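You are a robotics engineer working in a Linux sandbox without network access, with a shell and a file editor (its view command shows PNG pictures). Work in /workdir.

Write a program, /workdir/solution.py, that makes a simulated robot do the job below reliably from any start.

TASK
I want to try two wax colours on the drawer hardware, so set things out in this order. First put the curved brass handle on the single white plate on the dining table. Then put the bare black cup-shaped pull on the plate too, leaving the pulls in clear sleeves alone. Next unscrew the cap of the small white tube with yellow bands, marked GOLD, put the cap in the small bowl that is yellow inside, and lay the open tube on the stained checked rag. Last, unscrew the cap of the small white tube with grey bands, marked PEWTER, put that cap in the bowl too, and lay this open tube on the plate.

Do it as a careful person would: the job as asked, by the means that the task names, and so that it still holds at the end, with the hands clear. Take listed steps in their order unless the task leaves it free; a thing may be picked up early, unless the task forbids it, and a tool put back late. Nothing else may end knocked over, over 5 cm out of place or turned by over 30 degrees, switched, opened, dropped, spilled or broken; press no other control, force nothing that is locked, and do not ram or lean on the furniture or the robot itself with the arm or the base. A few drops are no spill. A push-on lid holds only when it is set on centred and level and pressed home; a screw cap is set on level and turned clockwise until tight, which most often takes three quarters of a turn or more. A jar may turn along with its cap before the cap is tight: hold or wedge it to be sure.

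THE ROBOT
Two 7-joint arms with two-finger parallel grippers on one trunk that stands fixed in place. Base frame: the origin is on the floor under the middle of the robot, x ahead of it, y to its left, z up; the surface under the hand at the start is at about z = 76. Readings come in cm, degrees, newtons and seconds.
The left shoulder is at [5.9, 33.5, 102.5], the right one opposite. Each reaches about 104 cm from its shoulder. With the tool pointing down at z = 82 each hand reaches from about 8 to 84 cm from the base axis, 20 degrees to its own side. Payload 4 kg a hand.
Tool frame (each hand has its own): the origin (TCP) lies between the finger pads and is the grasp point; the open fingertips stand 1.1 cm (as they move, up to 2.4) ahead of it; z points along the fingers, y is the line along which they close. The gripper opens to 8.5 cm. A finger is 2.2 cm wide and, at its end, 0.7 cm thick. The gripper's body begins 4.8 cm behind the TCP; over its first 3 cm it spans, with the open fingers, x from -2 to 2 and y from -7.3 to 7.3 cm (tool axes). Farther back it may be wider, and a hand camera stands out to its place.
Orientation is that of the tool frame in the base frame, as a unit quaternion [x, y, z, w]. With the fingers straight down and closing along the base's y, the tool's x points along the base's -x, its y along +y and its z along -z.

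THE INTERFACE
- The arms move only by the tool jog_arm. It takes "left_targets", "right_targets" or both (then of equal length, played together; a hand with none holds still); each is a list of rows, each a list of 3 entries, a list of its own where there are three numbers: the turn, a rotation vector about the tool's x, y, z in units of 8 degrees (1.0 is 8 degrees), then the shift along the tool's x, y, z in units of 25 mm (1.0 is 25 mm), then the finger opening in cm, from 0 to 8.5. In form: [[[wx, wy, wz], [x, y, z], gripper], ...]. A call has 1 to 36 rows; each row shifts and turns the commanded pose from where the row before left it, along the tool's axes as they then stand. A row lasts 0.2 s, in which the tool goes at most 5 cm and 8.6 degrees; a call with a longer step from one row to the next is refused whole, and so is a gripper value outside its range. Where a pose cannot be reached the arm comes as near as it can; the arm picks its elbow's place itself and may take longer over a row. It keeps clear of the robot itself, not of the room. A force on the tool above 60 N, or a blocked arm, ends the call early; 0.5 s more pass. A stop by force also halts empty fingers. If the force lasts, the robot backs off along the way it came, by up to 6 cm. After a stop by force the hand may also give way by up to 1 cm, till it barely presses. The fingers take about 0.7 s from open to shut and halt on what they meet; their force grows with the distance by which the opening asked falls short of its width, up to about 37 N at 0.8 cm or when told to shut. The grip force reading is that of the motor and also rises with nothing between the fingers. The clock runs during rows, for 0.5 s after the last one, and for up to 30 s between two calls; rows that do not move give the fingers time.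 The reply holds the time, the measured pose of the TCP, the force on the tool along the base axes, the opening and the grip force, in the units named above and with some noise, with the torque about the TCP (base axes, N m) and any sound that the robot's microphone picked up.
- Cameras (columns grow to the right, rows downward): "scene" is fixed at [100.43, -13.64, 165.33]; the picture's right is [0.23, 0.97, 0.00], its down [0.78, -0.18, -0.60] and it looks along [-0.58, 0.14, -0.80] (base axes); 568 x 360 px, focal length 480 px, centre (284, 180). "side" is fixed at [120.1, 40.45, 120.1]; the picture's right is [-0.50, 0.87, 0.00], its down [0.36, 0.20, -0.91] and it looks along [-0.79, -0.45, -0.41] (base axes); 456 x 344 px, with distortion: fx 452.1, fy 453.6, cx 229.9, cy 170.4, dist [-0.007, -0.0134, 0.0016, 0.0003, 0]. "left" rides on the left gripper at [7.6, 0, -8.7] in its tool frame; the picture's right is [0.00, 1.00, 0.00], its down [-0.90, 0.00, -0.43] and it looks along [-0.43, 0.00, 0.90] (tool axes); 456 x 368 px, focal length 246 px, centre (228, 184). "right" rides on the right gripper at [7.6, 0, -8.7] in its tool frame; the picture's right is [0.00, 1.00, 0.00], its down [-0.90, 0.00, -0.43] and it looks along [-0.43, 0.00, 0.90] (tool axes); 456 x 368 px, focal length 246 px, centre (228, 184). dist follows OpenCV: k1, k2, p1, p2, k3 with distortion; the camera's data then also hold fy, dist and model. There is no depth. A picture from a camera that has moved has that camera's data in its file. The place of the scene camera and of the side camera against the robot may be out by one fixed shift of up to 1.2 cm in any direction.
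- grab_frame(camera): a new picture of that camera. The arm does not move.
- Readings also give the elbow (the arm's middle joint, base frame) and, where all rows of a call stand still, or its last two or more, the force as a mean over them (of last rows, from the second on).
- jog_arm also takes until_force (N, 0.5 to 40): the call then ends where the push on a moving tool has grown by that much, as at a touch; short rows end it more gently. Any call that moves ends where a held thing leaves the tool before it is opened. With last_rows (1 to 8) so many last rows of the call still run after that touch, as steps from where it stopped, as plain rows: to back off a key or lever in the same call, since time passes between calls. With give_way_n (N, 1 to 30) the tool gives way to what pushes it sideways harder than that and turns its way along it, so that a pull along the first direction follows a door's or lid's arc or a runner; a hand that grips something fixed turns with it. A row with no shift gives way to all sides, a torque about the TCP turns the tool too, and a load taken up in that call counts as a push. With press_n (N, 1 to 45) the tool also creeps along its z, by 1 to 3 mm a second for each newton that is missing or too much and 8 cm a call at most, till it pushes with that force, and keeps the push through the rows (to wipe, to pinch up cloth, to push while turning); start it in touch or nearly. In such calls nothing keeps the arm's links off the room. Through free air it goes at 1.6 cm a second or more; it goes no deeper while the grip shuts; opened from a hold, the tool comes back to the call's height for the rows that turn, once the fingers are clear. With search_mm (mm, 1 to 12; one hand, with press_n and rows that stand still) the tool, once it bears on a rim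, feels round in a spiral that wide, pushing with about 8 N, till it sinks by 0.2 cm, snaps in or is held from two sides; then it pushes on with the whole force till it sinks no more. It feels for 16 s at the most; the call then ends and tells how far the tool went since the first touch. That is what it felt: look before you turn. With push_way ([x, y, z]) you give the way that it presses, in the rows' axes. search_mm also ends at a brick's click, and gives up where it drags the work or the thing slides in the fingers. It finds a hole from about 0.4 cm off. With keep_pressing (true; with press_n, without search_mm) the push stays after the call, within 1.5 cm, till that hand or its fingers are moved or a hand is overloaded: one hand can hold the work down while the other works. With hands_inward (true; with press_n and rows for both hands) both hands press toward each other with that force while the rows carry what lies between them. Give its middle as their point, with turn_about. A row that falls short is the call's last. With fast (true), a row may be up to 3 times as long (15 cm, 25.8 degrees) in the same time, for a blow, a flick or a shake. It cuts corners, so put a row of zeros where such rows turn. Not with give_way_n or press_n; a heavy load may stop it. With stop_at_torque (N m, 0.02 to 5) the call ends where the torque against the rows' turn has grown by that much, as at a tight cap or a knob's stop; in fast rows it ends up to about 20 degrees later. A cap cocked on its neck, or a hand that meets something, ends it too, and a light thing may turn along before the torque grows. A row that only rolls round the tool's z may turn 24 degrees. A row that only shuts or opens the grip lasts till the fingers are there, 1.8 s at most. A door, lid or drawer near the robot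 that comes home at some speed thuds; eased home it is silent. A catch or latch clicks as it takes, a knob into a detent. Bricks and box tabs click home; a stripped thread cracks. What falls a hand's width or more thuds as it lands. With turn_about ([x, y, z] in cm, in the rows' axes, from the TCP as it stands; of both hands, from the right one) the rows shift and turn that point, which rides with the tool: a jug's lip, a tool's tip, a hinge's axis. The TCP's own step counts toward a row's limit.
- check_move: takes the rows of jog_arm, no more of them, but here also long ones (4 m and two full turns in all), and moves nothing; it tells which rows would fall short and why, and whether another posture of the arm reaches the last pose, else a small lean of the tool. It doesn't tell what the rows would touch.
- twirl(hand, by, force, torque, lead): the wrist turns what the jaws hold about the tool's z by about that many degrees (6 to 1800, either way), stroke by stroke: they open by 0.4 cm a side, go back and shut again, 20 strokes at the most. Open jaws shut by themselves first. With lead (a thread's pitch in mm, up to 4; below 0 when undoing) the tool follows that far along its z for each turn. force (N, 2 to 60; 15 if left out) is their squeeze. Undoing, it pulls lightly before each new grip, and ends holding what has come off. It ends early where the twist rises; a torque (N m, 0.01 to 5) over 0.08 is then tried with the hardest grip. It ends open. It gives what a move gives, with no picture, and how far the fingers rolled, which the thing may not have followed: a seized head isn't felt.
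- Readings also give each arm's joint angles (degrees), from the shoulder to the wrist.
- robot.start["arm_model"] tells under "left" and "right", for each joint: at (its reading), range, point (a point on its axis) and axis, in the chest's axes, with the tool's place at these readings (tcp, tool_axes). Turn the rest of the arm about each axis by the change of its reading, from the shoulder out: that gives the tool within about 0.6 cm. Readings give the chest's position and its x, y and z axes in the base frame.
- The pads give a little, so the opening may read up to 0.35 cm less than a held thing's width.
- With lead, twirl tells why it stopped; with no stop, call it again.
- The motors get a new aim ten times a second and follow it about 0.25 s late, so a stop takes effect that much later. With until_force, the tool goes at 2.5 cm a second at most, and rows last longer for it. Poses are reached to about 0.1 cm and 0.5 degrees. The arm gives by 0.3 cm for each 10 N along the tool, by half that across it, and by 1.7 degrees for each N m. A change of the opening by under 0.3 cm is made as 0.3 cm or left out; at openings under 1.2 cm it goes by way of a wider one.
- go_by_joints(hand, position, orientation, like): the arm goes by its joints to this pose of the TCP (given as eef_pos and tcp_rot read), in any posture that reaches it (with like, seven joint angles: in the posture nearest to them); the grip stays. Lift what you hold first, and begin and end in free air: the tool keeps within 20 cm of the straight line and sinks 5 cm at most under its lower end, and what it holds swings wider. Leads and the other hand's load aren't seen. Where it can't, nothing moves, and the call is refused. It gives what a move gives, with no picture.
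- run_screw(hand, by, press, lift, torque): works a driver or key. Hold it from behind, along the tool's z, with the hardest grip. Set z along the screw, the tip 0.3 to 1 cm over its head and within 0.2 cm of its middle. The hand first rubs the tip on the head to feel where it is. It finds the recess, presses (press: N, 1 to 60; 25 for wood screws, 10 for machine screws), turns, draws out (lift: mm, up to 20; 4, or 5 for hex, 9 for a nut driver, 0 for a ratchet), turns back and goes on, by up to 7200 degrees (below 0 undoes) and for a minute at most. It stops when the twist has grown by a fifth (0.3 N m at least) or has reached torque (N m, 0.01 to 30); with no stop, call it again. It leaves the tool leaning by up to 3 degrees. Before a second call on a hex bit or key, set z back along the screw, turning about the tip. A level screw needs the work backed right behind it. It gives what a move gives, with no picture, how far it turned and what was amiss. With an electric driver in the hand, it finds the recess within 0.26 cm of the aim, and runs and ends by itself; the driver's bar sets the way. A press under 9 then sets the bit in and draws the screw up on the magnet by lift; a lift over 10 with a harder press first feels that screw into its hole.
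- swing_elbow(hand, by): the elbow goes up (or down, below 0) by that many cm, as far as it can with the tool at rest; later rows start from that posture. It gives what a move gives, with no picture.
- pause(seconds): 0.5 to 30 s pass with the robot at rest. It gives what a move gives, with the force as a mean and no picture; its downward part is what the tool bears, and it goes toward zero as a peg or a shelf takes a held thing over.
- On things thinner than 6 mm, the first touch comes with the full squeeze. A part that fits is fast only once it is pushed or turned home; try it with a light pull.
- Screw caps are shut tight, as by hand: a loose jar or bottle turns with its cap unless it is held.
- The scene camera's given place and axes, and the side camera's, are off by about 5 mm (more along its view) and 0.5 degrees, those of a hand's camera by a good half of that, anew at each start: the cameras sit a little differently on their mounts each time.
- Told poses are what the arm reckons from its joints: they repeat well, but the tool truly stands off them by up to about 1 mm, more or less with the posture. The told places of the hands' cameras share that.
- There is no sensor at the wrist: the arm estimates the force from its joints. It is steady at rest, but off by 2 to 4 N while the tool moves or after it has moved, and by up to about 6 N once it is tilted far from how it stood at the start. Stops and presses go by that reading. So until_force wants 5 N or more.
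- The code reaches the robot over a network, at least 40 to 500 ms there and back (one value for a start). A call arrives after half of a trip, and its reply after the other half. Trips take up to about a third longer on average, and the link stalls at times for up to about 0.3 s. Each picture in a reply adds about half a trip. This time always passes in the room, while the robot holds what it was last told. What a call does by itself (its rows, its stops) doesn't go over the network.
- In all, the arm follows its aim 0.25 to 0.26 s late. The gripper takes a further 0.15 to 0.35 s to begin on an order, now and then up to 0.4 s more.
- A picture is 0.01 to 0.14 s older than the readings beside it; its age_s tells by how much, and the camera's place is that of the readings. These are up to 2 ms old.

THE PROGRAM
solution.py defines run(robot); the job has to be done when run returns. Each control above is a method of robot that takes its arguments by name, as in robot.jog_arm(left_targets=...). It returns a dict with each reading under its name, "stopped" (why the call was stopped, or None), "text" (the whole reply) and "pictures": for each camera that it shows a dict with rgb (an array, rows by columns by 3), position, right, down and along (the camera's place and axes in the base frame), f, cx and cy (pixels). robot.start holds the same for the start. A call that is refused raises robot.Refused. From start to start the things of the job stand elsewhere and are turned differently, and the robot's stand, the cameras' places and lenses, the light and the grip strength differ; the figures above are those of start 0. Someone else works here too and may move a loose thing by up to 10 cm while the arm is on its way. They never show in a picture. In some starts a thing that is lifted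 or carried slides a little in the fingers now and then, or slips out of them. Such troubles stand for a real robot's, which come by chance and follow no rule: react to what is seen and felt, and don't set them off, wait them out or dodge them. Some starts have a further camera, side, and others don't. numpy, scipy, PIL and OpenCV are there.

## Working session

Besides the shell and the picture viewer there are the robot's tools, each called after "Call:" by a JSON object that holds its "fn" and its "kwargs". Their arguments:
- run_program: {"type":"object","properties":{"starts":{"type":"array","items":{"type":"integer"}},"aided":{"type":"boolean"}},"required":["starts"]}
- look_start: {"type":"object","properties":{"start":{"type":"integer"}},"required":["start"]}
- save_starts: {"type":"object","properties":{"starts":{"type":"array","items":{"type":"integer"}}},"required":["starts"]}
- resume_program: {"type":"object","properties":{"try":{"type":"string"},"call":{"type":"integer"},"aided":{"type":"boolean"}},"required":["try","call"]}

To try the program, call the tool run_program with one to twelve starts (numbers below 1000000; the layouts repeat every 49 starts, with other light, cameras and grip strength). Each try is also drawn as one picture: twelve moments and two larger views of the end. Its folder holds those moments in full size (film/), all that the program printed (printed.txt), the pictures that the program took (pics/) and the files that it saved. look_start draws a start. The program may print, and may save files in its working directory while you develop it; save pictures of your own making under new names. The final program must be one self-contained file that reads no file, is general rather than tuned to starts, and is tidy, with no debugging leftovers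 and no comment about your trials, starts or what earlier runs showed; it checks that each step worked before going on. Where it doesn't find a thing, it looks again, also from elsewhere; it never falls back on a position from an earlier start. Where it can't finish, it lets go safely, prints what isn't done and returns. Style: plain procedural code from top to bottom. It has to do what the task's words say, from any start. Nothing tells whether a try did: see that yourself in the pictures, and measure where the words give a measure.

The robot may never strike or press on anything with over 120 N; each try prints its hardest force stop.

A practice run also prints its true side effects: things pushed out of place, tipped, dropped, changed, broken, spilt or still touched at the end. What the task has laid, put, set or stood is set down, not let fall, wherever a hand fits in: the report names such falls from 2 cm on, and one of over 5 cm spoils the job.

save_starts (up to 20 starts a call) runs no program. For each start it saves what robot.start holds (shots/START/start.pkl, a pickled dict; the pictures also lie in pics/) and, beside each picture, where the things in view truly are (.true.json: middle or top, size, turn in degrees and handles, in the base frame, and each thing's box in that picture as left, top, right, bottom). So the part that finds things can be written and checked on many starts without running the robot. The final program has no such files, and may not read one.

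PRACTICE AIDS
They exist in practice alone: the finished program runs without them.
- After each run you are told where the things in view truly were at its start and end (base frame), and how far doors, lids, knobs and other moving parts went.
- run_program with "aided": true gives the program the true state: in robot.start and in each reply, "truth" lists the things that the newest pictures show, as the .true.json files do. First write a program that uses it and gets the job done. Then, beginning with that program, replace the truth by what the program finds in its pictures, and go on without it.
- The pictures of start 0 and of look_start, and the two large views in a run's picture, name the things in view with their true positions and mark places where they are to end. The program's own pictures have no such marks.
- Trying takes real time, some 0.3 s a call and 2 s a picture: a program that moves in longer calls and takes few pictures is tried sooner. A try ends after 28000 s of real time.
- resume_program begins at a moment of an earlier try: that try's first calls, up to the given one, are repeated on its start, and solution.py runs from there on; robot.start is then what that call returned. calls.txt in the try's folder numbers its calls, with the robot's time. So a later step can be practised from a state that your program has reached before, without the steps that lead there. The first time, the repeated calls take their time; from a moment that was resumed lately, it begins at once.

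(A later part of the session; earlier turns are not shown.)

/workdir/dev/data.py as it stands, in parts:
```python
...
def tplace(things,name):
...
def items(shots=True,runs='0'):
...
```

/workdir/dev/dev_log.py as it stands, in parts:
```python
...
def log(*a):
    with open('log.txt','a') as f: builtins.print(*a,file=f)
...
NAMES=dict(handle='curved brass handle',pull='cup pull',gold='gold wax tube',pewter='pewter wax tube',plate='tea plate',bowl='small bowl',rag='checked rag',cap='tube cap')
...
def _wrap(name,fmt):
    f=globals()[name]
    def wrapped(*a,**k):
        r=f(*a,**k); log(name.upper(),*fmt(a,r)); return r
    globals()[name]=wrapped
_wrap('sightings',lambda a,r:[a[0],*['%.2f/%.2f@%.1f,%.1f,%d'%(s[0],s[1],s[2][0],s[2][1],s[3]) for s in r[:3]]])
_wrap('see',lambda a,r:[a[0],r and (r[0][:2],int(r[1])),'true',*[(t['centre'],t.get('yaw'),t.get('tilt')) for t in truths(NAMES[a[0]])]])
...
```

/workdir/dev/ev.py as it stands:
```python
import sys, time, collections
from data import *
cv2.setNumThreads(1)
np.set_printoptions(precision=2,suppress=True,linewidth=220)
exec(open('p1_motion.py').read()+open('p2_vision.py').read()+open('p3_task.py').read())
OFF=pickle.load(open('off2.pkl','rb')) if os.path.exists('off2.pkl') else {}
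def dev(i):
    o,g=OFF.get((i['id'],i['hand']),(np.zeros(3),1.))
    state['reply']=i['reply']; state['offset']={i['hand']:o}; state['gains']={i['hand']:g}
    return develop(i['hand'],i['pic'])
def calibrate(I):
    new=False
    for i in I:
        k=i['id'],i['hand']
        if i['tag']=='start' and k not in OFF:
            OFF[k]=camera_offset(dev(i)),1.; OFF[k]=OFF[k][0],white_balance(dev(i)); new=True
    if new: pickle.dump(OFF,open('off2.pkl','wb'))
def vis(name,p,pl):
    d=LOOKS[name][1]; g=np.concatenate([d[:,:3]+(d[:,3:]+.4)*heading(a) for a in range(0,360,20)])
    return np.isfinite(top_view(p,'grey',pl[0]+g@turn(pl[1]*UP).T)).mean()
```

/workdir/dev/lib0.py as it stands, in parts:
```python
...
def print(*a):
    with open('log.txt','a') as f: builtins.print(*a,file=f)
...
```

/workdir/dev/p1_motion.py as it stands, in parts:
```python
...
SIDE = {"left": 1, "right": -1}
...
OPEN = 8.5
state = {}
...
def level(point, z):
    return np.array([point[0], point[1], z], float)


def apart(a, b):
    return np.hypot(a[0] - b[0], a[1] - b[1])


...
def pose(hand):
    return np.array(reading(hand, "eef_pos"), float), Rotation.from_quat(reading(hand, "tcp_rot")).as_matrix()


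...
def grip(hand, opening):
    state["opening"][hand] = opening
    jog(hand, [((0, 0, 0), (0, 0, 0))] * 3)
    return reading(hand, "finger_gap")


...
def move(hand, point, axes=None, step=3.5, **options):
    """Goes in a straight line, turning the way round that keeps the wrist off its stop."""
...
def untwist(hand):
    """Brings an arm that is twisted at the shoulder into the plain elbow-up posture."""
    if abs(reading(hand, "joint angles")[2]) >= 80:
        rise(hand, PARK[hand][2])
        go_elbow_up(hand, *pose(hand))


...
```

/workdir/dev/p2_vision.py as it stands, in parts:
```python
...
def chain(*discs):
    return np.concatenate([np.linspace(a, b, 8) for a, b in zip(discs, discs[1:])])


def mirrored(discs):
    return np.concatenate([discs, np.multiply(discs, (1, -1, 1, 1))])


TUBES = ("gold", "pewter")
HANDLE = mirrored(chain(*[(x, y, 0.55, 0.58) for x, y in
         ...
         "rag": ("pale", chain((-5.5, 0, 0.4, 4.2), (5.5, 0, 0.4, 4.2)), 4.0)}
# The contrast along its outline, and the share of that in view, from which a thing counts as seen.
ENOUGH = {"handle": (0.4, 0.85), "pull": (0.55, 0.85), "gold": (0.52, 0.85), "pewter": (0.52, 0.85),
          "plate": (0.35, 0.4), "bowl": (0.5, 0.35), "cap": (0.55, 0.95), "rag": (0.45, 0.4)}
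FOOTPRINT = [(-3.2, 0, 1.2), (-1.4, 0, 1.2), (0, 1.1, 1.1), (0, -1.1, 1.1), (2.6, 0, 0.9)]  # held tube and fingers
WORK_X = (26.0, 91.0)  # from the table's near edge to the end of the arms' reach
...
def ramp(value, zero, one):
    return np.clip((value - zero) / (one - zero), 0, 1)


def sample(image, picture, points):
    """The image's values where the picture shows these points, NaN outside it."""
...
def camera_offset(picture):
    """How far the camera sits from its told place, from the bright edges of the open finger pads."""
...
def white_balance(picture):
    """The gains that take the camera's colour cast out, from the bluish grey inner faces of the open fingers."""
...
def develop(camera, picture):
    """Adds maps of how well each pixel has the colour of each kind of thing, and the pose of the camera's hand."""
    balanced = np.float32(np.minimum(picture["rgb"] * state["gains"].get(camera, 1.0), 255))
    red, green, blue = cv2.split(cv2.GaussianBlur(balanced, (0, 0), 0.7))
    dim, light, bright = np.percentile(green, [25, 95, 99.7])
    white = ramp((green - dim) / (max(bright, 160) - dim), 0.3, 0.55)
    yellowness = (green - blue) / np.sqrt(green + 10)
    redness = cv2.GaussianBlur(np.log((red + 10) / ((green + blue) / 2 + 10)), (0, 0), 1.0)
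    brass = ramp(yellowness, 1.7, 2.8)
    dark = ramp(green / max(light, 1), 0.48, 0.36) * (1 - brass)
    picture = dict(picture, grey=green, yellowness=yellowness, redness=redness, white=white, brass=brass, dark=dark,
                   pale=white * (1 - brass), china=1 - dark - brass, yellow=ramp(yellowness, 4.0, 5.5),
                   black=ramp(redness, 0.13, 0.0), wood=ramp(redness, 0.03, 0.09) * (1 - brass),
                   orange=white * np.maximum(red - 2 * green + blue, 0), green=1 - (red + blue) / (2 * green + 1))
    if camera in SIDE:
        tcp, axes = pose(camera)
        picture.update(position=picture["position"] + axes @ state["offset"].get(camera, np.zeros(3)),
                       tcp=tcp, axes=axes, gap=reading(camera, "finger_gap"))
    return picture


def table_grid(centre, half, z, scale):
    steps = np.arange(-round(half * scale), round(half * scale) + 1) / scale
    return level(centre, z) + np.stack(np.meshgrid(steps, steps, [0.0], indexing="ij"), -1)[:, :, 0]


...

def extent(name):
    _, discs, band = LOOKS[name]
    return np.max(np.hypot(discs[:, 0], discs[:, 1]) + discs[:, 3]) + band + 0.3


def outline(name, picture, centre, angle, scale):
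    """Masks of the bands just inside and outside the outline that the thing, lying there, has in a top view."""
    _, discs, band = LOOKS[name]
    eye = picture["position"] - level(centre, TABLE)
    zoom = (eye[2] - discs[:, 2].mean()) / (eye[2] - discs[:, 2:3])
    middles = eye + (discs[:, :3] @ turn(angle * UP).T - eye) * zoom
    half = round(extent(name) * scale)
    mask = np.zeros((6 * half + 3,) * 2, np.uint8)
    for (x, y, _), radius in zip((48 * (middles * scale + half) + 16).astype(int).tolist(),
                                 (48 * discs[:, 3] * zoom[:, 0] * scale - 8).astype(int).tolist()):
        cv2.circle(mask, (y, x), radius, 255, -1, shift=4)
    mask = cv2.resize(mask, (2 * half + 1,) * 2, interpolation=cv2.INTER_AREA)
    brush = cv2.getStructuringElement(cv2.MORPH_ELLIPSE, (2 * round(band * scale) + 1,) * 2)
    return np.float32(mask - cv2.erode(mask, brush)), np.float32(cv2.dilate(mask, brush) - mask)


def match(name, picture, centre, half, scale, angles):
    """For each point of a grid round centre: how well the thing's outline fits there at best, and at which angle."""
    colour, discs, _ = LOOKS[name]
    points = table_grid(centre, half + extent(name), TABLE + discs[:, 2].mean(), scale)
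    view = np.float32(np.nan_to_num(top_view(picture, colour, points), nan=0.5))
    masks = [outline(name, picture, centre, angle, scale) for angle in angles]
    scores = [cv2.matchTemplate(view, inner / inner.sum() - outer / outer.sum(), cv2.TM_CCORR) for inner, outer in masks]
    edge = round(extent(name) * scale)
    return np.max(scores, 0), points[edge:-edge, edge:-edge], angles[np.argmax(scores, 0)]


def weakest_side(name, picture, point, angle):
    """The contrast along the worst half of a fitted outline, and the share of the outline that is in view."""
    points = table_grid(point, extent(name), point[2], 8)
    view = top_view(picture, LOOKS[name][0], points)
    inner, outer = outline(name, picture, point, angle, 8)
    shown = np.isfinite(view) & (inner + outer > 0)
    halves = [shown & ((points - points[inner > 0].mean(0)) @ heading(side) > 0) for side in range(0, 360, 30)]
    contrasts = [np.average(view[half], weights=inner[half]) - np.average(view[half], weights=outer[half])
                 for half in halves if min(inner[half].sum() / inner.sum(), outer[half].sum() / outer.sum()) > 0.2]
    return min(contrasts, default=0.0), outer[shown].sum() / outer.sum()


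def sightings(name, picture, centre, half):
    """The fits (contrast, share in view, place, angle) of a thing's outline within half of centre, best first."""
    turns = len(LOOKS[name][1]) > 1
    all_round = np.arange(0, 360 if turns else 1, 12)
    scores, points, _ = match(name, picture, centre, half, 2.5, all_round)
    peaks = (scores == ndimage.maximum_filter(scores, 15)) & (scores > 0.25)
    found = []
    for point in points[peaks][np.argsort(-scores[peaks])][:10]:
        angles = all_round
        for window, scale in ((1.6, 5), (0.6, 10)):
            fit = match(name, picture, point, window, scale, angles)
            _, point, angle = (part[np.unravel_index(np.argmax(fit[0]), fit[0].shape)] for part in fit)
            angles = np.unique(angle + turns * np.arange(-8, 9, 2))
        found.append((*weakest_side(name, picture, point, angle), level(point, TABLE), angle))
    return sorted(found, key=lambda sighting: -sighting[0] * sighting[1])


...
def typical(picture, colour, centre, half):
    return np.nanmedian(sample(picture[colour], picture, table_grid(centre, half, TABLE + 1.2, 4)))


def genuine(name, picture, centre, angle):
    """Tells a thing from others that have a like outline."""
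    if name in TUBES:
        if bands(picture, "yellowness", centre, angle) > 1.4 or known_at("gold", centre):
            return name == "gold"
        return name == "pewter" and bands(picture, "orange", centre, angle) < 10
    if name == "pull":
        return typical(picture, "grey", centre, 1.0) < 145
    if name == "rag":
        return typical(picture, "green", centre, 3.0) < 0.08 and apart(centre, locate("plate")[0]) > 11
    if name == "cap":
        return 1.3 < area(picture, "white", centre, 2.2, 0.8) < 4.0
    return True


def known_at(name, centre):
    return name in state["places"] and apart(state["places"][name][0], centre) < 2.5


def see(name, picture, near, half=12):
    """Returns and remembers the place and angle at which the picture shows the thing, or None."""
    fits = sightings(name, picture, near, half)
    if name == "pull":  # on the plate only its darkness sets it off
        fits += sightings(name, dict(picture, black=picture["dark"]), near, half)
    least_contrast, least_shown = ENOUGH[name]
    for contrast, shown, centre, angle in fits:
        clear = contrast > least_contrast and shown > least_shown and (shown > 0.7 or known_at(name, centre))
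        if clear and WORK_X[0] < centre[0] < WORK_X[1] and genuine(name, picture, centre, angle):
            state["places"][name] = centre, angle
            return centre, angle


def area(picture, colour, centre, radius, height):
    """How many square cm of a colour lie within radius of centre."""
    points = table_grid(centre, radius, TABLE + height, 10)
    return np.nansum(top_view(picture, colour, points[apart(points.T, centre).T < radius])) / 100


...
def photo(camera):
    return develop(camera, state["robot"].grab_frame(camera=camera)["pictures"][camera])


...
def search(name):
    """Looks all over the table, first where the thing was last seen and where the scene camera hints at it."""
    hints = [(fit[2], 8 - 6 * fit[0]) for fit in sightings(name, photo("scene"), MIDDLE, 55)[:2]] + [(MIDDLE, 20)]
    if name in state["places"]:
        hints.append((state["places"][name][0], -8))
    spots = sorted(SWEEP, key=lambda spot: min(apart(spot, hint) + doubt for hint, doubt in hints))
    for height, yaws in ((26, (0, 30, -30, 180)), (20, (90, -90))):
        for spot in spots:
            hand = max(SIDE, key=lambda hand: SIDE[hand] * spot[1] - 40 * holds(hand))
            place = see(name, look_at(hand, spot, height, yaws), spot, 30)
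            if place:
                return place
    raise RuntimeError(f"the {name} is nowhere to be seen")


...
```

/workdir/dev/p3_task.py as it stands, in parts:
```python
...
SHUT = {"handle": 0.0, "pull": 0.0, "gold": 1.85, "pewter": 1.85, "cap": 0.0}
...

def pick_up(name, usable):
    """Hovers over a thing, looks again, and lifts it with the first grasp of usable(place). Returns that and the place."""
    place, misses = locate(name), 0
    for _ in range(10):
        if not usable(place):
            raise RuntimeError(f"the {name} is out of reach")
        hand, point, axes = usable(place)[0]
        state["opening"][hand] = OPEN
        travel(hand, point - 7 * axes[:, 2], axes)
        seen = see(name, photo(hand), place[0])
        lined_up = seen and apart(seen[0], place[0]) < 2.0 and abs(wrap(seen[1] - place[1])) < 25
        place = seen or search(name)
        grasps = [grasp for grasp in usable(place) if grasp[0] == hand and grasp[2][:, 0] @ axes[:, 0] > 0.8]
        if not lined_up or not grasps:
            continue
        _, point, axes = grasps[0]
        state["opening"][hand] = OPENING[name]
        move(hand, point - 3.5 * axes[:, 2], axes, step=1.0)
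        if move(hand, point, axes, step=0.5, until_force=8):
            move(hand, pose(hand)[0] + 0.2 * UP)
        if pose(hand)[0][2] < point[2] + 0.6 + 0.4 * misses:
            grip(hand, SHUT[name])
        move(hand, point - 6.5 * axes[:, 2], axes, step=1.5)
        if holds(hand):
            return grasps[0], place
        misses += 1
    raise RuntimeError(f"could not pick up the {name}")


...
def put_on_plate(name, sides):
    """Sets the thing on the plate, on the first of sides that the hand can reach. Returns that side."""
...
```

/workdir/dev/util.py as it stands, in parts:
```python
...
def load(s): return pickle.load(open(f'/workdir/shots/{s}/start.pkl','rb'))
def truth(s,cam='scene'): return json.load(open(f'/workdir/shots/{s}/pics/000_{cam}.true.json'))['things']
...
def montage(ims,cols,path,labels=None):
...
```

```bash
cd /workdir/runs; cat > ../dev/pullgrips.py <<'E'
import sys,re,glob
for d in sorted(x for p in sys.argv[1:] for x in glob.glob('/workdir/runs/'+p+'*')):
    L=[]
    for l in open(d+'/log.txt'):
        m=re.match(r'\s+([\d.]+) ([lr]) (\d+) \[\s*([-\d. ]+)\] (-?\d+) \[\s*([-\d. ]+)\] g ([-\d.]+) ([-\d.]+) ([\d.]+) F \[(.*?)\]',l)
        if m: L.append(m.groups())
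    for a,b,c in zip(L,L[1:],L[2:]):
        if float(a[6])>5 and float(a[6])<7 and float(b[6])<1.5:
            print(d.split('/')[-1],a[1],'at',a[3].split(),'yaw',a[4],'lean',a[5].split(),'rise %.2f'%(float(b[3].split()[2])-float(a[3].split()[2])),'gap',b[7],c[7],'F',b[9]); 
E
python3 ../dev/pullgrips.py 015 016 017 018 019 023 | tr -d "',"; cd ../dev; python3 - <<'E'
from data import *
r=[]
for s in range(39):
    d=load(s); th=[t for c in d['pictures'] for t in truth(s,c)]
    p=tplace(th,'pull'); r.append((s,*(p[0][:2].round().astype(int).tolist() if p else (0,0)),int(p[1]) if p else 0))
print(sorted(r,key=lambda x:-x[1])[:16])
E
```

```text
015_start1 l at [64.75 22.12 78.6] yaw 94 lean [-0. -0.] rise 0.49 gap 1.12 1.12 F -0.3 1.0 6.6
016_start10 l at [72.28 21.08 78.51] yaw 9 lean [0. 0.] rise 0.78 gap 0.95 0.95 F 1.1 -1.3 10.3
016_start22 l at [65.78 6.73 78.53] yaw 155 lean [-0. -0.] rise 0.08 gap 1.09 1.09 F 1.1 0.2 1.4
016_start29 l at [59.65 25.08 78.43] yaw 115 lean [0. 0.] rise 0.10 gap 1.09 1.12 F -2.3 0.1 0.2
016_start30 l at [68.82 18.54 78.44] yaw 60 lean [-0. 0.] rise -0.03 gap 1.07 1.07 F -0.6 0.1 0.3
016_start31 r at [80.83 2.63 78.7] yaw -145 lean [20. 14.] rise 1.29 gap 2.53 0.48 F 0.4 0.1 9.4
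016_start37 l at [78.14 6. 78.66] yaw 92 lean [5. -20.] rise 0.00 gap 1.03 1.03 F 0.1 0.1 -1.4
018_start10 l at [72.28 21.12 78.35] yaw -171 lean [-0. -0.] rise 0.79 gap 1.12 1.12 F 2.1 0.5 7.3
018_start13 r at [75.89 -6.97 78.61] yaw -22 lean [11. -4.] rise 0.34 gap 1.12 1.08 F -1.9 -0.4 2.5
018_start15 l at [57.85 13.42 78.46] yaw 172 lean [0. 0.] rise 0.05 gap 1.12 1.12 F -1.3 -0.9 1.3
018_start22 l at [65.81 6.68 78.43] yaw 155 lean [0. -0.] rise 0.12 gap 1.12 1.12 F 0.6 -0.8 -0.2
018_start28 l at [62.83 12.25 78.53] yaw 2 lean [0. -0.] rise 0.02 gap 1.12 1.12 F 0.7 -0.3 1.7
018_start31 r at [80.89 2.56 78.68] yaw -145 lean [20. 13.] rise 1.33 gap 2.48 0.53 F -2.2 -0.4 10.0
018_start5 l at [64.41 28.51 78.5] yaw 114 lean [0. 0.] rise 0.05 gap 1.07 1.07 F -1.0 -1.6 3.2
018_start8 l at [60.66 29.33 78.49] yaw 179 lean [-0. 0.] rise 0.03 gap 1.12 1.12 F 0.0 -1.7 1.6
019_start2 l at [68.6 9.65 78.58] yaw -96 lean [-0. 0.] rise 1.35 gap 0.64 0.64 F 0.7 0.2 15.2
019_start3 l at [61.2 24.98 78.45] yaw 122 lean [0. -0.] rise 0.06 gap 1.12 1.12 F -0.9 -0.4 0.3
023_start15 l at [58.32 13.62 78.48] yaw 170 lean [0. -0.] rise 0.13 gap 1.12 1.12 F 0.3 -0.7 2.7
023_start22 l at [65.64 6.69 78.42] yaw 156 lean [0. -0.] rise 0.02 gap 1.12 1.12 F -0.1 0.1 -1.5
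023_start28 l at [62.67 12.05 78.44] yaw 2 lean [0. 0.] rise 0.08 gap 1.08 1.08 F 0.2 -0.7 2.8
023_start37 l at [78.29 5.9 78.81] yaw 92 lean [5. -20.] rise 0.56 gap 0.88 0.4 F -0.3 0.2 5.0
023_start51 l at [68.3 9.36 78.45] yaw 82 lean [-0. -0.] rise 0.05 gap 1.12 1.12 F 0.1 -1.2 0.1
023_start66 l at [61.5 28.8 78.36] yaw -176 lean [-0. -0.] rise 0.14 gap 1.13 1.13 F 0.3 1.9 2.7
023_start86 l at [78.25 6.01 78.9] yaw 92 lean [5. -20.] rise 0.53 gap 0.92 0.0 F -1.6 1.0 1.8
023_start98 l at [66.37 29.92 78.49] yaw 104 lean [0. 0.] rise 0.93 gap 0.84 0.84 F -1.2 0.5 11.0
[(31, 82, 3, 125), (37, 78, 5, 2), (13, 76, -7, 248), (18, 74, 3, 173), (10, 72, 21, -81), (20, 71, 16, 81), (30, 69, 18, 150), (2, 68, 10, -8), (14, 68, 21, 168), (33, 67, 25, 89), (0, 66, 30, 193), (7, 66, 27, 167), (22, 66, 7, 245), (1, 65, 22, 4), (36, 65, 12, 168), (4, 64, 30, 156)]
```

```bash
cd /workdir/dev; cat > ev10.py <<'E'
# variants of the black map for the pull
from ev import *
from multiprocessing import Pool
I=items(); calibrate(I)
I=[i for i in I if (i['tag']=='start' and i['id'][0]=='s' and int(i['id'][1:])%2==0) or i['tag']=='survey' or 'pull' in i['tag']]
def variants(p):
    g=ramp(cv2.GaussianBlur(p['green'],(0,0),1.5),0.12,0.06)
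    solid=cv2.morphologyEx(p['white'],cv2.MORPH_OPEN,np.ones((13,13)))
    return dict(old=p['black'],green=p['black']*g,both=p['black']*g*(1-solid))
def one(k):
    i=I[k]; p=dev(i); out=[]
    pl=tplace(i['things'],'pull'); v=vis('pull',p,pl) if pl else 0
    for n,b in variants(p).items():
        state['places']={}
        S=sightings('pull',dict(p,black=b),p['tcp'],30)
        S=[s for s in S if s[1]>.85 and s[0]>.15 and WORK_X[0]<s[2][0]<WORK_X[1] and genuine('pull',p,*s[2:])]
        hit=[s[0] for s in S if pl and apart(s[2],pl[0])<2.5]
        miss=[s for s in S if not(pl and apart(s[2],pl[0])<2.5)]
        out.append((n,k,v,max(hit,default=0),max(miss,key=lambda s:s[0]) if miss else None))
    return out
t=time.time()
R=[r for o in Pool(2).map(one,range(len(I)),4) for r in o]; print(time.time()-t)
for n in('old','green','both'):
    r=[x for x in R if x[0]==n]
    print('==',n)
    for kind in('table','plate','tilted'):
        def kd(i): return 'plate' if 'puton' in i['tag'] else 'tilted' if i['id']=='023_start86' and i['n']>'p15' else 'table'
        pos=sorted([(x[3],I[x[1]]['id'],I[x[1]].get('n',''),I[x[1]]['hand'][0]) for x in r if x[2]>.99 and kd(I[x[1]])==kind])
        print(kind,len(pos),np.percentile([p[0] for p in pos],[0,5,25,50,100]),*['%.2f %s %s %s;'%p for p in pos[:4]])
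    neg=sorted([(*x[4][:2],I[x[1]]['id'],I[x[1]].get('n',''),I[x[1]]['hand'][0],x[4][2][:2].round().tolist()) for x in r if x[4]],reverse=True)
    print(' neg',*['%.2f/%.2f %s %s %s %s;'%p for p in neg[:5]])
E
export OMP_NUM_THREADS=1 OPENBLAS_NUM_THREADS=1; python3 ev10.py
```

```text
192.78988027572632
== old
table 94 [0.   0.   0.74 0.82 0.93] 0.00 015_start1 p12 l; 0.00 016_start10 p12 l; 0.00 016_start22 p12 l; 0.00 016_start29 p12 l;
plate 9 [0. 0. 0. 0. 0.] 0.00 019_start2 p24 l; 0.00 019_start3 p10 l; 0.00 023_start15 p14 l; 0.00 023_start22 p14 l;
tilted 3 [0.22 0.23 0.24 0.26 0.27] 0.22 023_start86 p18 r; 0.26 023_start86 p36 l; 0.27 023_start86 p20 l;
 neg 0.39/0.86 s570  r [66.0, -6.0]; 0.39/0.88 016_start10 p10 l [75.0, 15.0]; 0.38/1.00 016_start22 p05 l [76.0, 5.0]; 0.38/1.00 018_start22 p05 l [76.0, 5.0]; 0.37/1.00 023_start86 p41 l [76.0, 15.0];
== green
table 94 [0.   0.   0.64 0.79 0.93] 0.00 015_start1 p12 l; 0.00 016_start10 p12 l; 0.00 016_start22 p12 l; 0.00 016_start29 p12 l;
plate 9 [0. 0. 0. 0. 0.] 0.00 019_start2 p24 l; 0.00 019_start3 p10 l; 0.00 023_start15 p14 l; 0.00 023_start22 p14 l;
tilted 3 [0.3  0.3  0.33 0.36 0.58] 0.30 023_start86 p20 l; 0.36 023_start86 p18 r; 0.58 023_start86 p36 l;
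 neg 0.39/0.86 s570  r [66.0, -6.0]; 0.39/0.88 016_start10 p10 l [75.0, 15.0]; 0.38/1.00 016_start22 p05 l [76.0, 5.0]; 0.38/1.00 018_start22 p05 l [76.0, 5.0]; 0.37/1.00 023_start86 p41 l [76.0, 15.0];
== both
table 94 [0.   0.4  0.6  0.79 0.93] 0.00 s20  l; 0.00 s552  r; 0.37 016_start31 p12 r; 0.38 015_start1 p12 l;
plate 9 [0.   0.14 0.39 0.41 0.71] 0.00 019_start2 p24 l; 0.35 019_start3 p10 l; 0.39 023_start22 p14 l; 0.39 023_start66 p16 l;
tilted 3 [0.27 0.28 0.32 0.37 0.59] 0.27 023_start86 p20 l; 0.37 023_start86 p18 r; 0.59 023_start86 p36 l;
 neg 0.39/0.86 s570  r [66.0, -6.0]; 0.39/0.88 016_start10 p10 l [75.0, 15.0]; 0.38/1.00 016_start22 p05 l [76.0, 5.0]; 0.38/1.00 018_start22 p05 l [76.0, 5.0]; 0.37/1.00 023_start86 p41 l [76.0, 15.0];
```

```bash
cd /workdir/dev; cat > v1.py <<'E'
from ev import *
I=items(); calibrate(I)
want=[('023_start86','p16'),('023_start86','p18'),('023_start86','p20'),('023_start22','p14'),('023_start66','p16')]
ims=[];rows=[[],[],[]]
for i in I:
    if (i['id'],i.get('n')) in want:
        p=dev(i); rgb=np.float32(cv2.GaussianBlur(np.minimum(p['rgb']*state['gains'][i['hand']],255),(0,0),1.0))
        g=(rgb[...,1]-rgb[...,0])/(rgb[...,1]+40)
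        rows[0].append(p['rgb']); rows[1].append(np.uint8(np.dstack([p['black']]*3)*255)); rows[2].append(np.uint8(np.dstack([p['black']*ramp(g,.2,.12)]*2+[p['white']])*255))
montage([cv2.resize(x,(342,276)) for r in rows for x in r],5,'/workdir/view/a.png')
E
python3 v1.py
```

```text
(no output)
```

View /workdir/view/a.png

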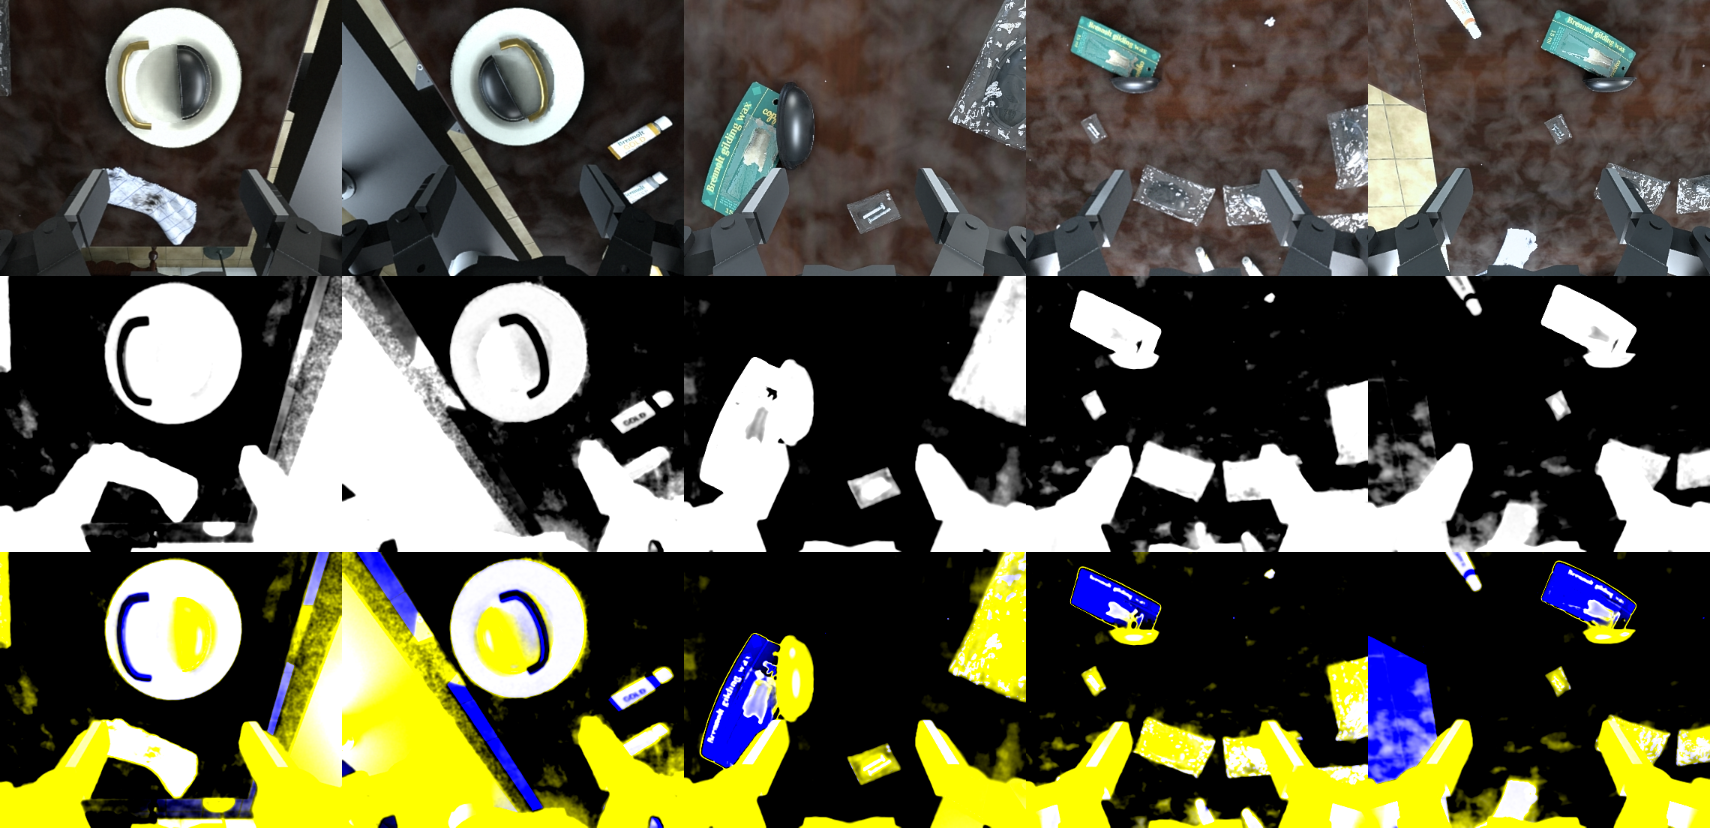

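```bash
cd /workdir/dev; python3 - <<'E'
s=open('p2_vision.py').read()
old=s[s.index('TUBES = ('):s.index('# The contrast along its outline')]
new='''def shell(width, height):
    """A quarter of a hollow ellipsoid that lies on one rim, or on its back if height is negative."""
    return np.array([(width * (np.cos(a) * np.cos(b) - 0.5), 4.5 * np.sin(a),
                      height * np.cos(a) * np.sin(b) - min(height, 0), 0.33)
                     for a in np.linspace(-1.57, 1.57, 33) for b in np.linspace(0, 1.57, 12)])


TUBES = ("gold", "pewter")
HANDLE = mirrored(chain(*[(x, y, 0.55, 0.58) for x, y in
                          ((0, 0), (-0.08, 1.5), (-0.38, 3.0), (-0.93, 4.4), (-1.88, 5.05), (-3.25, 5.05))]))
BODY = (-3.6, 0, 0.3, 0.3), (-3.6, 1.1, 0.3, 0.3), (-3.1, 0.65, 0.4, 0.72), (1.9, 0, 1.0, 0.97)
TUBE = [("white", mirrored(chain(*BODY, (3.0, 0, 1.1, 0.65), (3.75, 0, 1.2, 0.78))), 0.8),
        ("white", mirrored(chain(*BODY, (3.0, 0, 1.1, 0.4), (3.5, 0, 1.2, 0.4))), 0.8)]
# The ways in which each thing can look: colour map, shape as discs (x, y, height, radius), band along its outline.
LOOKS = {
    "handle": [("brass", HANDLE, 0.9)],
    "pull": [(colour, shell(*size), 1.2) for colour in ("black", "dark")
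             for size in ((3.4, 2.25), (2.25, 3.4), (3.6, -2.25))],
    "gold": TUBE,
    "pewter": TUBE,
    "cap": [("white", np.array([(0, 0, 0.8, 0.85)]), 0.7)],
    "plate": [("pale", np.array([(0, 0, 1.9, 8.5)]), 1.3)],
    "bowl": [("yellow", np.array([(0, 0, 4.5, 5.5)]), 2.5)],
    "rag": [("pale", chain((-5.5, 0, 0.4, 4.2), (5.5, 0, 0.4, 4.2)), 4.0)],
}
'''
s=s.replace(old,new)
s=s.replace('''    dark = ramp(green / max(light, 1), 0.48, 0.36) * (1 - brass)
''','''    dark = ramp(green / max(light, 1), 0.48, 0.36) * (1 - brass)
    teal = ramp((green - red) / (green + 40), 0.12, 0.2)
''')
s=s.replace('''black=ramp(redness, 0.13, 0.0), wood''','''black=ramp(redness, 0.13, 0.0) * (1 - teal), wood''').replace(''', green=1 - (red + blue) / (2 * green + 1))''',', teal=teal)').replace(' redness=redness,','')
s=s.replace('typical(picture, "green", centre, 3.0) < 0.08','typical(picture, "teal", centre, 3.0) < 0.1')
s=s.replace('''def extent(name):
    _, discs, band = LOOKS[name]''','''def extent(look):
    _, discs, band = look''')
s=s.replace('def outline(name,','def outline(look,').replace('_, discs, band = LOOKS[name]','_, discs, band = look').replace('extent(name)','extent(look)').replace('outline(name,','outline(look,')
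s=s.replace('def match(name,','def match(look,').replace('colour, discs, _ = LOOKS[name]','colour, discs, _ = look').replace('match(name,','match(look,')
s=s.replace('weakest_side(name,','weakest_side(look,').replace('LOOKS[name][0], points','look[0], points').replace('def sightings(name,','def sightings(look,').replace('len(LOOKS[name][1])','len(look[1])')
old=s[s.index('    fits = sightings(name, picture'):s.index('def area(')]
new='''    least_contrast, least_shown = ENOUGH[name]
    for look in LOOKS[name]:
        for contrast, shown, centre, angle in sightings(look, picture, near, half):
            clear = contrast > least_contrast and shown > least_shown and (shown > 0.7 or known_at(name, centre))
            if clear and WORK_X[0] < centre[0] < WORK_X[1] and genuine(name, picture, centre, angle):
                state["places"][name] = centre, angle
                return centre, angle


'''
s=s.replace(old,new)
s=s.replace('sightings(name, photo("scene")','sightings(LOOKS[name][0], photo("scene")')
open('p2_vision.py','w').write(s)
s=open('ev.py').read().replace("d=LOOKS[name][1]","d=LOOKS[name][0][1]"); open('ev.py','w').write(s)
s=open('dev_log.py').read().replace("_wrap('sightings',lambda a,r:[a[0],","_wrap('sightings',lambda a,r:[a[0][0],"); open('dev_log.py','w').write(s)
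E
cat > ev10.py <<'E'
# every look of a thing: misses and false finds
from ev import *
from multiprocessing import Pool
N=sys.argv[1]
I=items(); calibrate(I)
I=[i for i in I if (i['tag']=='start' and i['id'][0]=='s') or i['tag']=='survey' or N in i['tag']]
def one(k):
    i=I[k]; p=dev(i); out=[]
    pl=tplace(i['things'],N); v=vis(N,p,pl) if pl else 0
    for n,look in enumerate(LOOKS[N]):
        state['places']={}
        S=sightings(look,p,p['tcp'],30)
        S=[s for s in S if s[1]>.85 and s[0]>.15 and WORK_X[0]<s[2][0]<WORK_X[1] and genuine(N,p,*s[2:])]
        hit=[s[0] for s in S if pl and apart(s[2],pl[0])<3]
        miss=[s for s in S if not(pl and apart(s[2],pl[0])<3)]
        out.append((n,k,v,max(hit,default=0),max(miss,key=lambda s:s[0]) if miss else None))
    return out
t=time.time()
R=[r for o in Pool(2).map(one,range(len(I)),4) for r in o]; print(time.time()-t)
def kd(i):
    t=[t for t in i['things'] if t['name']==NAMES[N]][0]; pl=tplace(i['things'],'plate')
    return 'plate' if pl and apart(t['centre'],pl[0])<8 else 'tilted' if t.get('tilt',0)>40 else 'table'
for n in range(len(LOOKS[N])):
    r=[x for x in R if x[0]==n]
    print('==',n)
    for kind in('table','plate','tilted'):
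        pos=sorted([(x[3],I[x[1]]['id'],I[x[1]].get('n',''),I[x[1]]['hand'][0]) for x in r if x[2]>.97 and kd(I[x[1]])==kind])
        if pos: print(kind,len(pos),np.percentile([p[0] for p in pos],[0,5,25,50,100]),*['%.2f %s %s %s;'%p for p in pos[:4 if n==0 else 0]])
    neg=sorted([(*x[4][:2],I[x[1]]['id'],I[x[1]].get('n',''),I[x[1]]['hand'][0],x[4][2][:2].round().tolist()) for x in r if x[4]],reverse=True)
    print(' neg',*['%.2f/%.2f %s %s %s %s;'%p for p in neg[:4]])
E
export OMP_NUM_THREADS=1 OPENBLAS_NUM_THREADS=1; python3 ev10.py pull
```

```text
Still running in the background as job /tmp/bash_jobs.1000/14712d3b77a1 (pid 4738).
```

```bash
cat /tmp/bash_jobs.1000/14712d3b77a1/stdout; tail -3 /tmp/bash_jobs.1000/14712d3b77a1/stderr
```

```text
608.4214866161346
== 0
table 117 [0.   0.52 0.78 0.83 0.93] 0.00 s13  r; 0.00 s36  l; 0.00 s37  l; 0.00 s405  r;
plate 24 [0. 0. 0. 0. 0.] 0.00 015_start1 p12 l; 0.00 016_start10 p12 l; 0.00 016_start22 p12 l; 0.00 016_start29 p12 l;
tilted 4 [0.   0.07 0.34 0.47 0.5 ] 0.00 023_start86 p16 l; 0.46 023_start86 p36 l; 0.49 023_start86 p20 l; 0.50 023_start86 p18 r;
 neg 0.39/0.86 s570  r [66.0, -6.0]; 0.39/0.88 016_start10 p10 l [75.0, 15.0]; 0.38/1.00 016_start22 p05 l [76.0, 5.0]; 0.38/1.00 018_start22 p05 l [76.0, 5.0];
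== 1
table 117 [0.   0.37 0.54 0.63 0.83]
plate 24 [0. 0. 0. 0. 0.]
tilted 4 [0.56 0.56 0.56 0.57 0.67]
 neg 0.53/1.00 018_start5 p12 l [46.0, -0.0]; 0.52/1.00 018_start8 p12 l [51.0, 3.0]; 0.41/1.00 019_start2 p21 l [76.0, 9.0]; 0.40/1.00 023_start51 p17 l [38.0, -8.0];
== 2
table 117 [0.   0.   0.53 0.68 0.88]
plate 24 [0. 0. 0. 0. 0.]
tilted 4 [0.   0.06 0.32 0.48 0.53]
 neg 0.35/0.87 s570  r [66.0, -6.0]; 0.34/0.93 s2  r [60.0, -12.0]; 0.34/0.90 s78  r [60.0, -6.0]; 0.33/1.00 s66  r [56.0, 6.0];
== 3
table 117 [0.   0.   0.   0.   0.25]
plate 24 [0.   0.4  0.44 0.48 0.87]
tilted 4 [0.   0.   0.   0.09 0.21]
 neg 0.55/1.00 023_start86 p46 r [64.0, -39.0]; 0.48/1.00 023_start86 p30 r [64.0, -39.0]; 0.42/1.00 023_start86 p19 r [63.0, -0.0]; 0.42/0.92 s209  r [63.0, -44.0];
== 4
table 117 [0.   0.   0.   0.   0.27]
plate 24 [0.31 0.37 0.43 0.55 0.66]
tilted 4 [0.   0.   0.   0.   0.23]
 neg 0.54/1.00 023_start86 p19 r [64.0, -0.0]; 0.53/1.00 023_start86 p46 r [64.0, -39.0]; 0.47/0.93 016_start37 p11 l [30.0, 5.0]; 0.41/1.00 019_start2 p22 l [68.0, 2.0];
== 5
table 117 [0.   0.   0.   0.   0.27]
plate 24 [0.   0.4  0.6  0.67 0.72]
tilted 4 [0. 0. 0. 0. 0.]
 neg 0.47/0.92 016_start31 p06 r [67.0, -37.0]; 0.47/0.99 s209  r [63.0, -44.0]; 0.47/0.93 018_start31 p06 r [68.0, -37.0]; 0.45/1.00 023_start86 p30 r [64.0, -39.0];
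```

```bash
cd /workdir/dev; cat > v2.py <<'E'
from ev import *
I=items(); calibrate(I)
want={('018_start5','p12'):(46,0),('018_start8','p12'):(51,3),('023_start51','p17'):(38,-8),('019_start2','p21'):(76,9)}
ims=[]
for i in I:
    if (i['id'],i.get('n')) in want:
        p=dev(i); r=level(want[i['id'],i['n']],77)-p['position']; im=p['rgb'].copy()
        cv2.circle(im,(int(p['cx']+p['f']*(r@p['right'])/(r@p['along'])),int(p['cy']+p['f']*(r@p['down'])/(r@p['along']))),8,(255,0,255),1); ims.append(im)
montage(ims,4,'/workdir/view/a.png')
E
python3 v2.py
```

```text
(no output)
```

View /workdir/view/a.png

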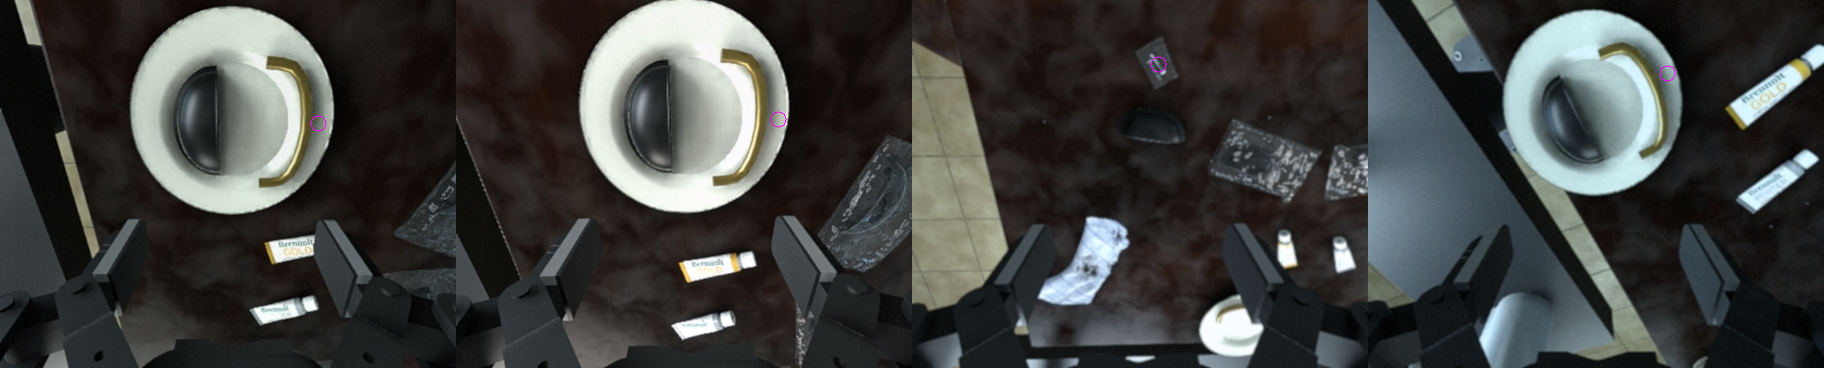

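```bash
cd /workdir/dev; cat > ev11.py <<'E'
from ev import *
from multiprocessing import Pool
I=items(); calibrate(I)
def onplate(i):
    a,b=tplace(i['things'],'pull'),tplace(i['things'],'plate'); return a and b and apart(a[0],b[0])<6
I=[i for i in I if ('pull' in i['tag'] and onplate(i)) or i['tag']=='putonplate-handle']
def one(k):
    i=I[k]; p=dev(i); pl=tplace(i['things'],'plate')[0]; light=np.percentile(p['grey'],95); out=[]
    for a,b in((.48,.36),(.40,.30),(.34,.26),(.3,.22)):
        q=dict(p,dark=ramp(p['grey']/light,a,b)*(1-p['brass']))
        q2=dict(q,dark=cv2.morphologyEx(q['dark'],cv2.MORPH_CLOSE,np.ones((15,15))))
        out.append([max([s[0] for s in sightings(LOOKS['pull'][3],x,pl,5) if apart(s[2],pl)<7],default=0) for x in(q,q2)]+[area(q,'dark',pl,8,1.9)])
    return out
R=np.array(Pool(2).map(one,range(len(I)))); m=np.array([i['tag']!='putonplate-handle' for i in I])
for v in range(4): print(v,'with',np.percentile(R[m,v],[0,10,50,100],axis=0).T.round(2).tolist(),'without',R[~m,v].max(0))
E
export OMP_NUM_THREADS=1 OPENBLAS_NUM_THREADS=1; python3 ev11.py
```

```text
0 with [[0.0, 0.0, 0.46, 0.88], [0.0, 0.0, 0.55, 0.92], [7.54, 9.57, 27.86, 40.84]] without [0.   0.   2.73]
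1 with [[0.0, 0.0, 0.49, 0.82], [0.0, 0.0, 0.59, 0.94], [6.19, 8.36, 21.19, 35.35]] without [0.   0.   0.98]
2 with [[0.0, 0.0, 0.39, 0.77], [0.0, 0.0, 0.49, 0.94], [5.36, 7.55, 16.67, 34.45]] without [0.   0.   0.19]
3 with [[0.0, 0.0, 0.33, 0.76], [0.0, 0.0, 0.41, 0.93], [4.64, 6.91, 13.49, 33.71]] without [0.   0.   0.04]
```

```bash
cd /workdir/dev; cat > v3.py <<'E'
from ev import *
I=items(); calibrate(I)
I=[i for i in I if i['tag']=='putonplate-pull']
rows=[[],[]]
for i in I:
    p=dev(i); pl=tplace(i['things'],'plate')[0]; g=table_grid(pl,9,77,11); light=np.percentile(p['grey'],95)
    v=np.nan_to_num(sample(p['grey'],p,g)); rows[0].append(np.uint8(np.dstack([v]*3))); rows[1].append(np.uint8(np.dstack([v/light>t for t in(.3,.42,.55)])*255)); print(round(light),round(area(p,'dark',pl,8,1.9)),end='; ')
montage(rows[0]+rows[1],len(I),'/workdir/view/a.png')
E
python3 v3.py
```

```text
245 31; 219 34; 254 28; 254 29; 255 29; 255 20; 237 34; 255 41; 240 34; 
```

View /workdir/view/a.png

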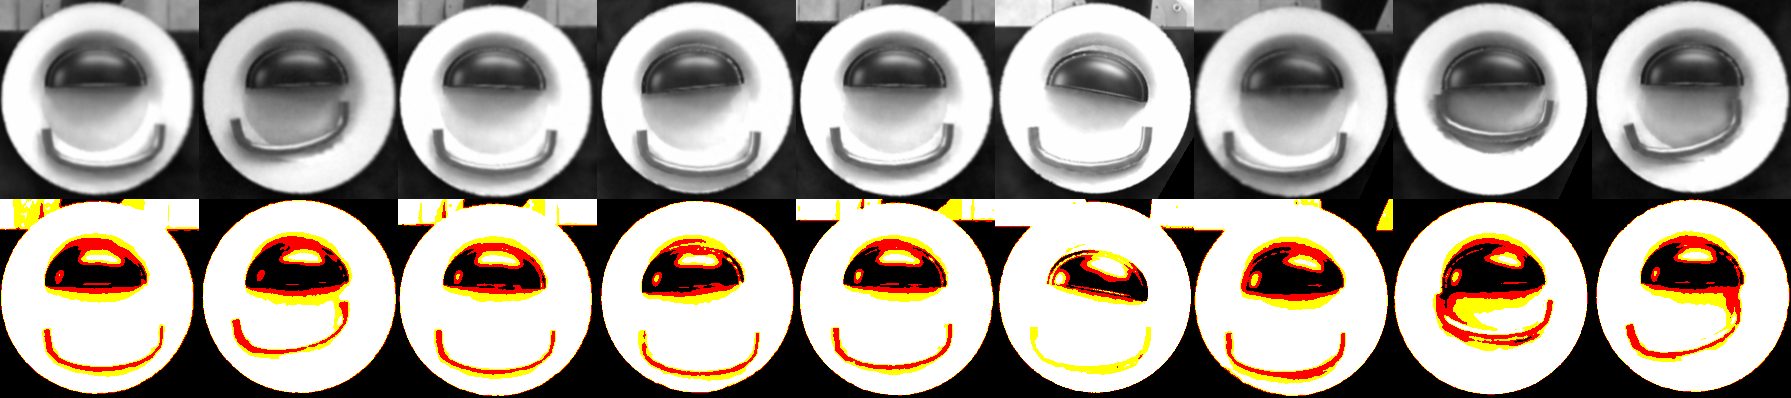

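```bash
cd /workdir/dev; python3 - <<'E'
s=open('p2_vision.py').read()
old=s[s.index('TUBE = [('):s.index('FOOTPRINT = ')]
new='''# The ways in which each thing can look: a colour map, a shape made of discs (x, y, height, radius), the width of the
# bands compared along its outline, and the least contrast between them and share of them in view that count as seen.
TUBE = [("white", mirrored(chain(*BODY, (3.0, 0, 1.1, 0.65), (3.75, 0, 1.2, 0.78))), 0.8, 0.52, 0.85),
        ("white", mirrored(chain(*BODY, (3.0, 0, 1.1, 0.4), (3.5, 0, 1.2, 0.4))), 0.8, 0.55, 0.85)]
LOOKS = {
    "handle": [("brass", HANDLE, 0.9, 0.4, 0.85)],
    "pull": [("black", shell(3.4, 2.25), 1.2, 0.55, 0.85), ("black", shell(2.25, 3.4), 1.2, 0.5, 0.85),
             ("black", shell(3.6, -2.25), 1.2, 0.5, 0.85), ("dark", shell(3.4, 2.25), 1.2, 0.33, 0.85)],
    "gold": TUBE,
    "pewter": TUBE,
    "cap": [("white", np.array([(0, 0, 0.8, 0.85)]), 0.7, 0.55, 0.95)],
    "plate": [("pale", np.array([(0, 0, 1.9, 8.5)]), 1.3, 0.35, 0.4)],
    "bowl": [("yellow", np.array([(0, 0, 4.5, 5.5)]), 2.5, 0.5, 0.35)],
    "rag": [("pale", chain((-5.5, 0, 0.4, 4.2), (5.5, 0, 0.4, 4.2)), 4.0, 0.45, 0.4)],
}
'''
s=s.replace(old,new)
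s=s.replace('_, discs, band = look','discs, band = look[1:3]').replace('colour, discs, _ = look','colour, discs = look[:2]')
s=s.replace('''def known_at(name, centre):
    return name in state["places"] and apart(state["places"][name][0], centre) < 2.5


''','')
s=s.replace('''def genuine(name, picture, centre, angle):''','''def known_at(name, centre, within=2.5):
    return name in state["places"] and apart(state["places"][name][0], centre) < within


def genuine(name, colour, picture, centre, angle):''')
s=s.replace('''        return typical(picture, "grey", centre, 1.0) < 145
''','''        on_white = known_at("plate", centre, 8.5) or known_at("rag", centre, 5)
        return on_white == (colour == "dark") and typical(picture, "grey", centre, 1.0) < 145
''')
s=s.replace('''    least_contrast, least_shown = ENOUGH[name]
    for look in LOOKS[name]:
''','''    for look in LOOKS[name]:
        colour, _, _, least_contrast, least_shown = look
''').replace('genuine(name, picture, centre, angle)','genuine(name, colour, picture, centre, angle)')
open('p2_vision.py','w').write(s)
s=open('p3_task.py').read()
s=s.replace('''def pick_up(name, usable):''','''def pinch(hand, opening):
    """Shuts the fingers. Where the thing rears up and lifts the hand, they ease off to let the hand sink back."""
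    point = pose(hand)[0]
    gap = grip(hand, opening)
    for _ in range(3):
        if pose(hand)[0][2] > point[2] + 0.25:
            grip(hand, gap + 0.7)
            move(hand, point, step=0.3, until_force=8)
            gap = grip(hand, opening)


def pick_up(name, usable):''').replace('            grip(hand, SHUT[name])','            pinch(hand, SHUT[name])')
open('p3_task.py','w').write(s)
E
cat > t_pull.py <<'E'


# ---- experiment: pinch the pull again and again
def run(robot):
    state.update(robot=robot, reply=robot.start, places={}, offset={}, gains={}, opening={hand: OPEN for hand in SIDE}, strokes={name: 0 for name in TUBES})
    for hand in SIDE:
        state["offset"][hand] = camera_offset(develop(hand, robot.start["pictures"][hand]))
        state["gains"][hand] = white_balance(develop(hand, robot.start["pictures"][hand]))
    state["first_pictures"] = [develop(hand, robot.start["pictures"][hand]) for hand in SIDE]
    for hand in SIDE: untwist(hand)
    put_on_plate("pull",[180,188,172,196,164,0])
E
cat p1_motion.py p2_vision.py p3_task.py dev_log.py t_pull.py > ../solution.py
```

```text
(no output)
```

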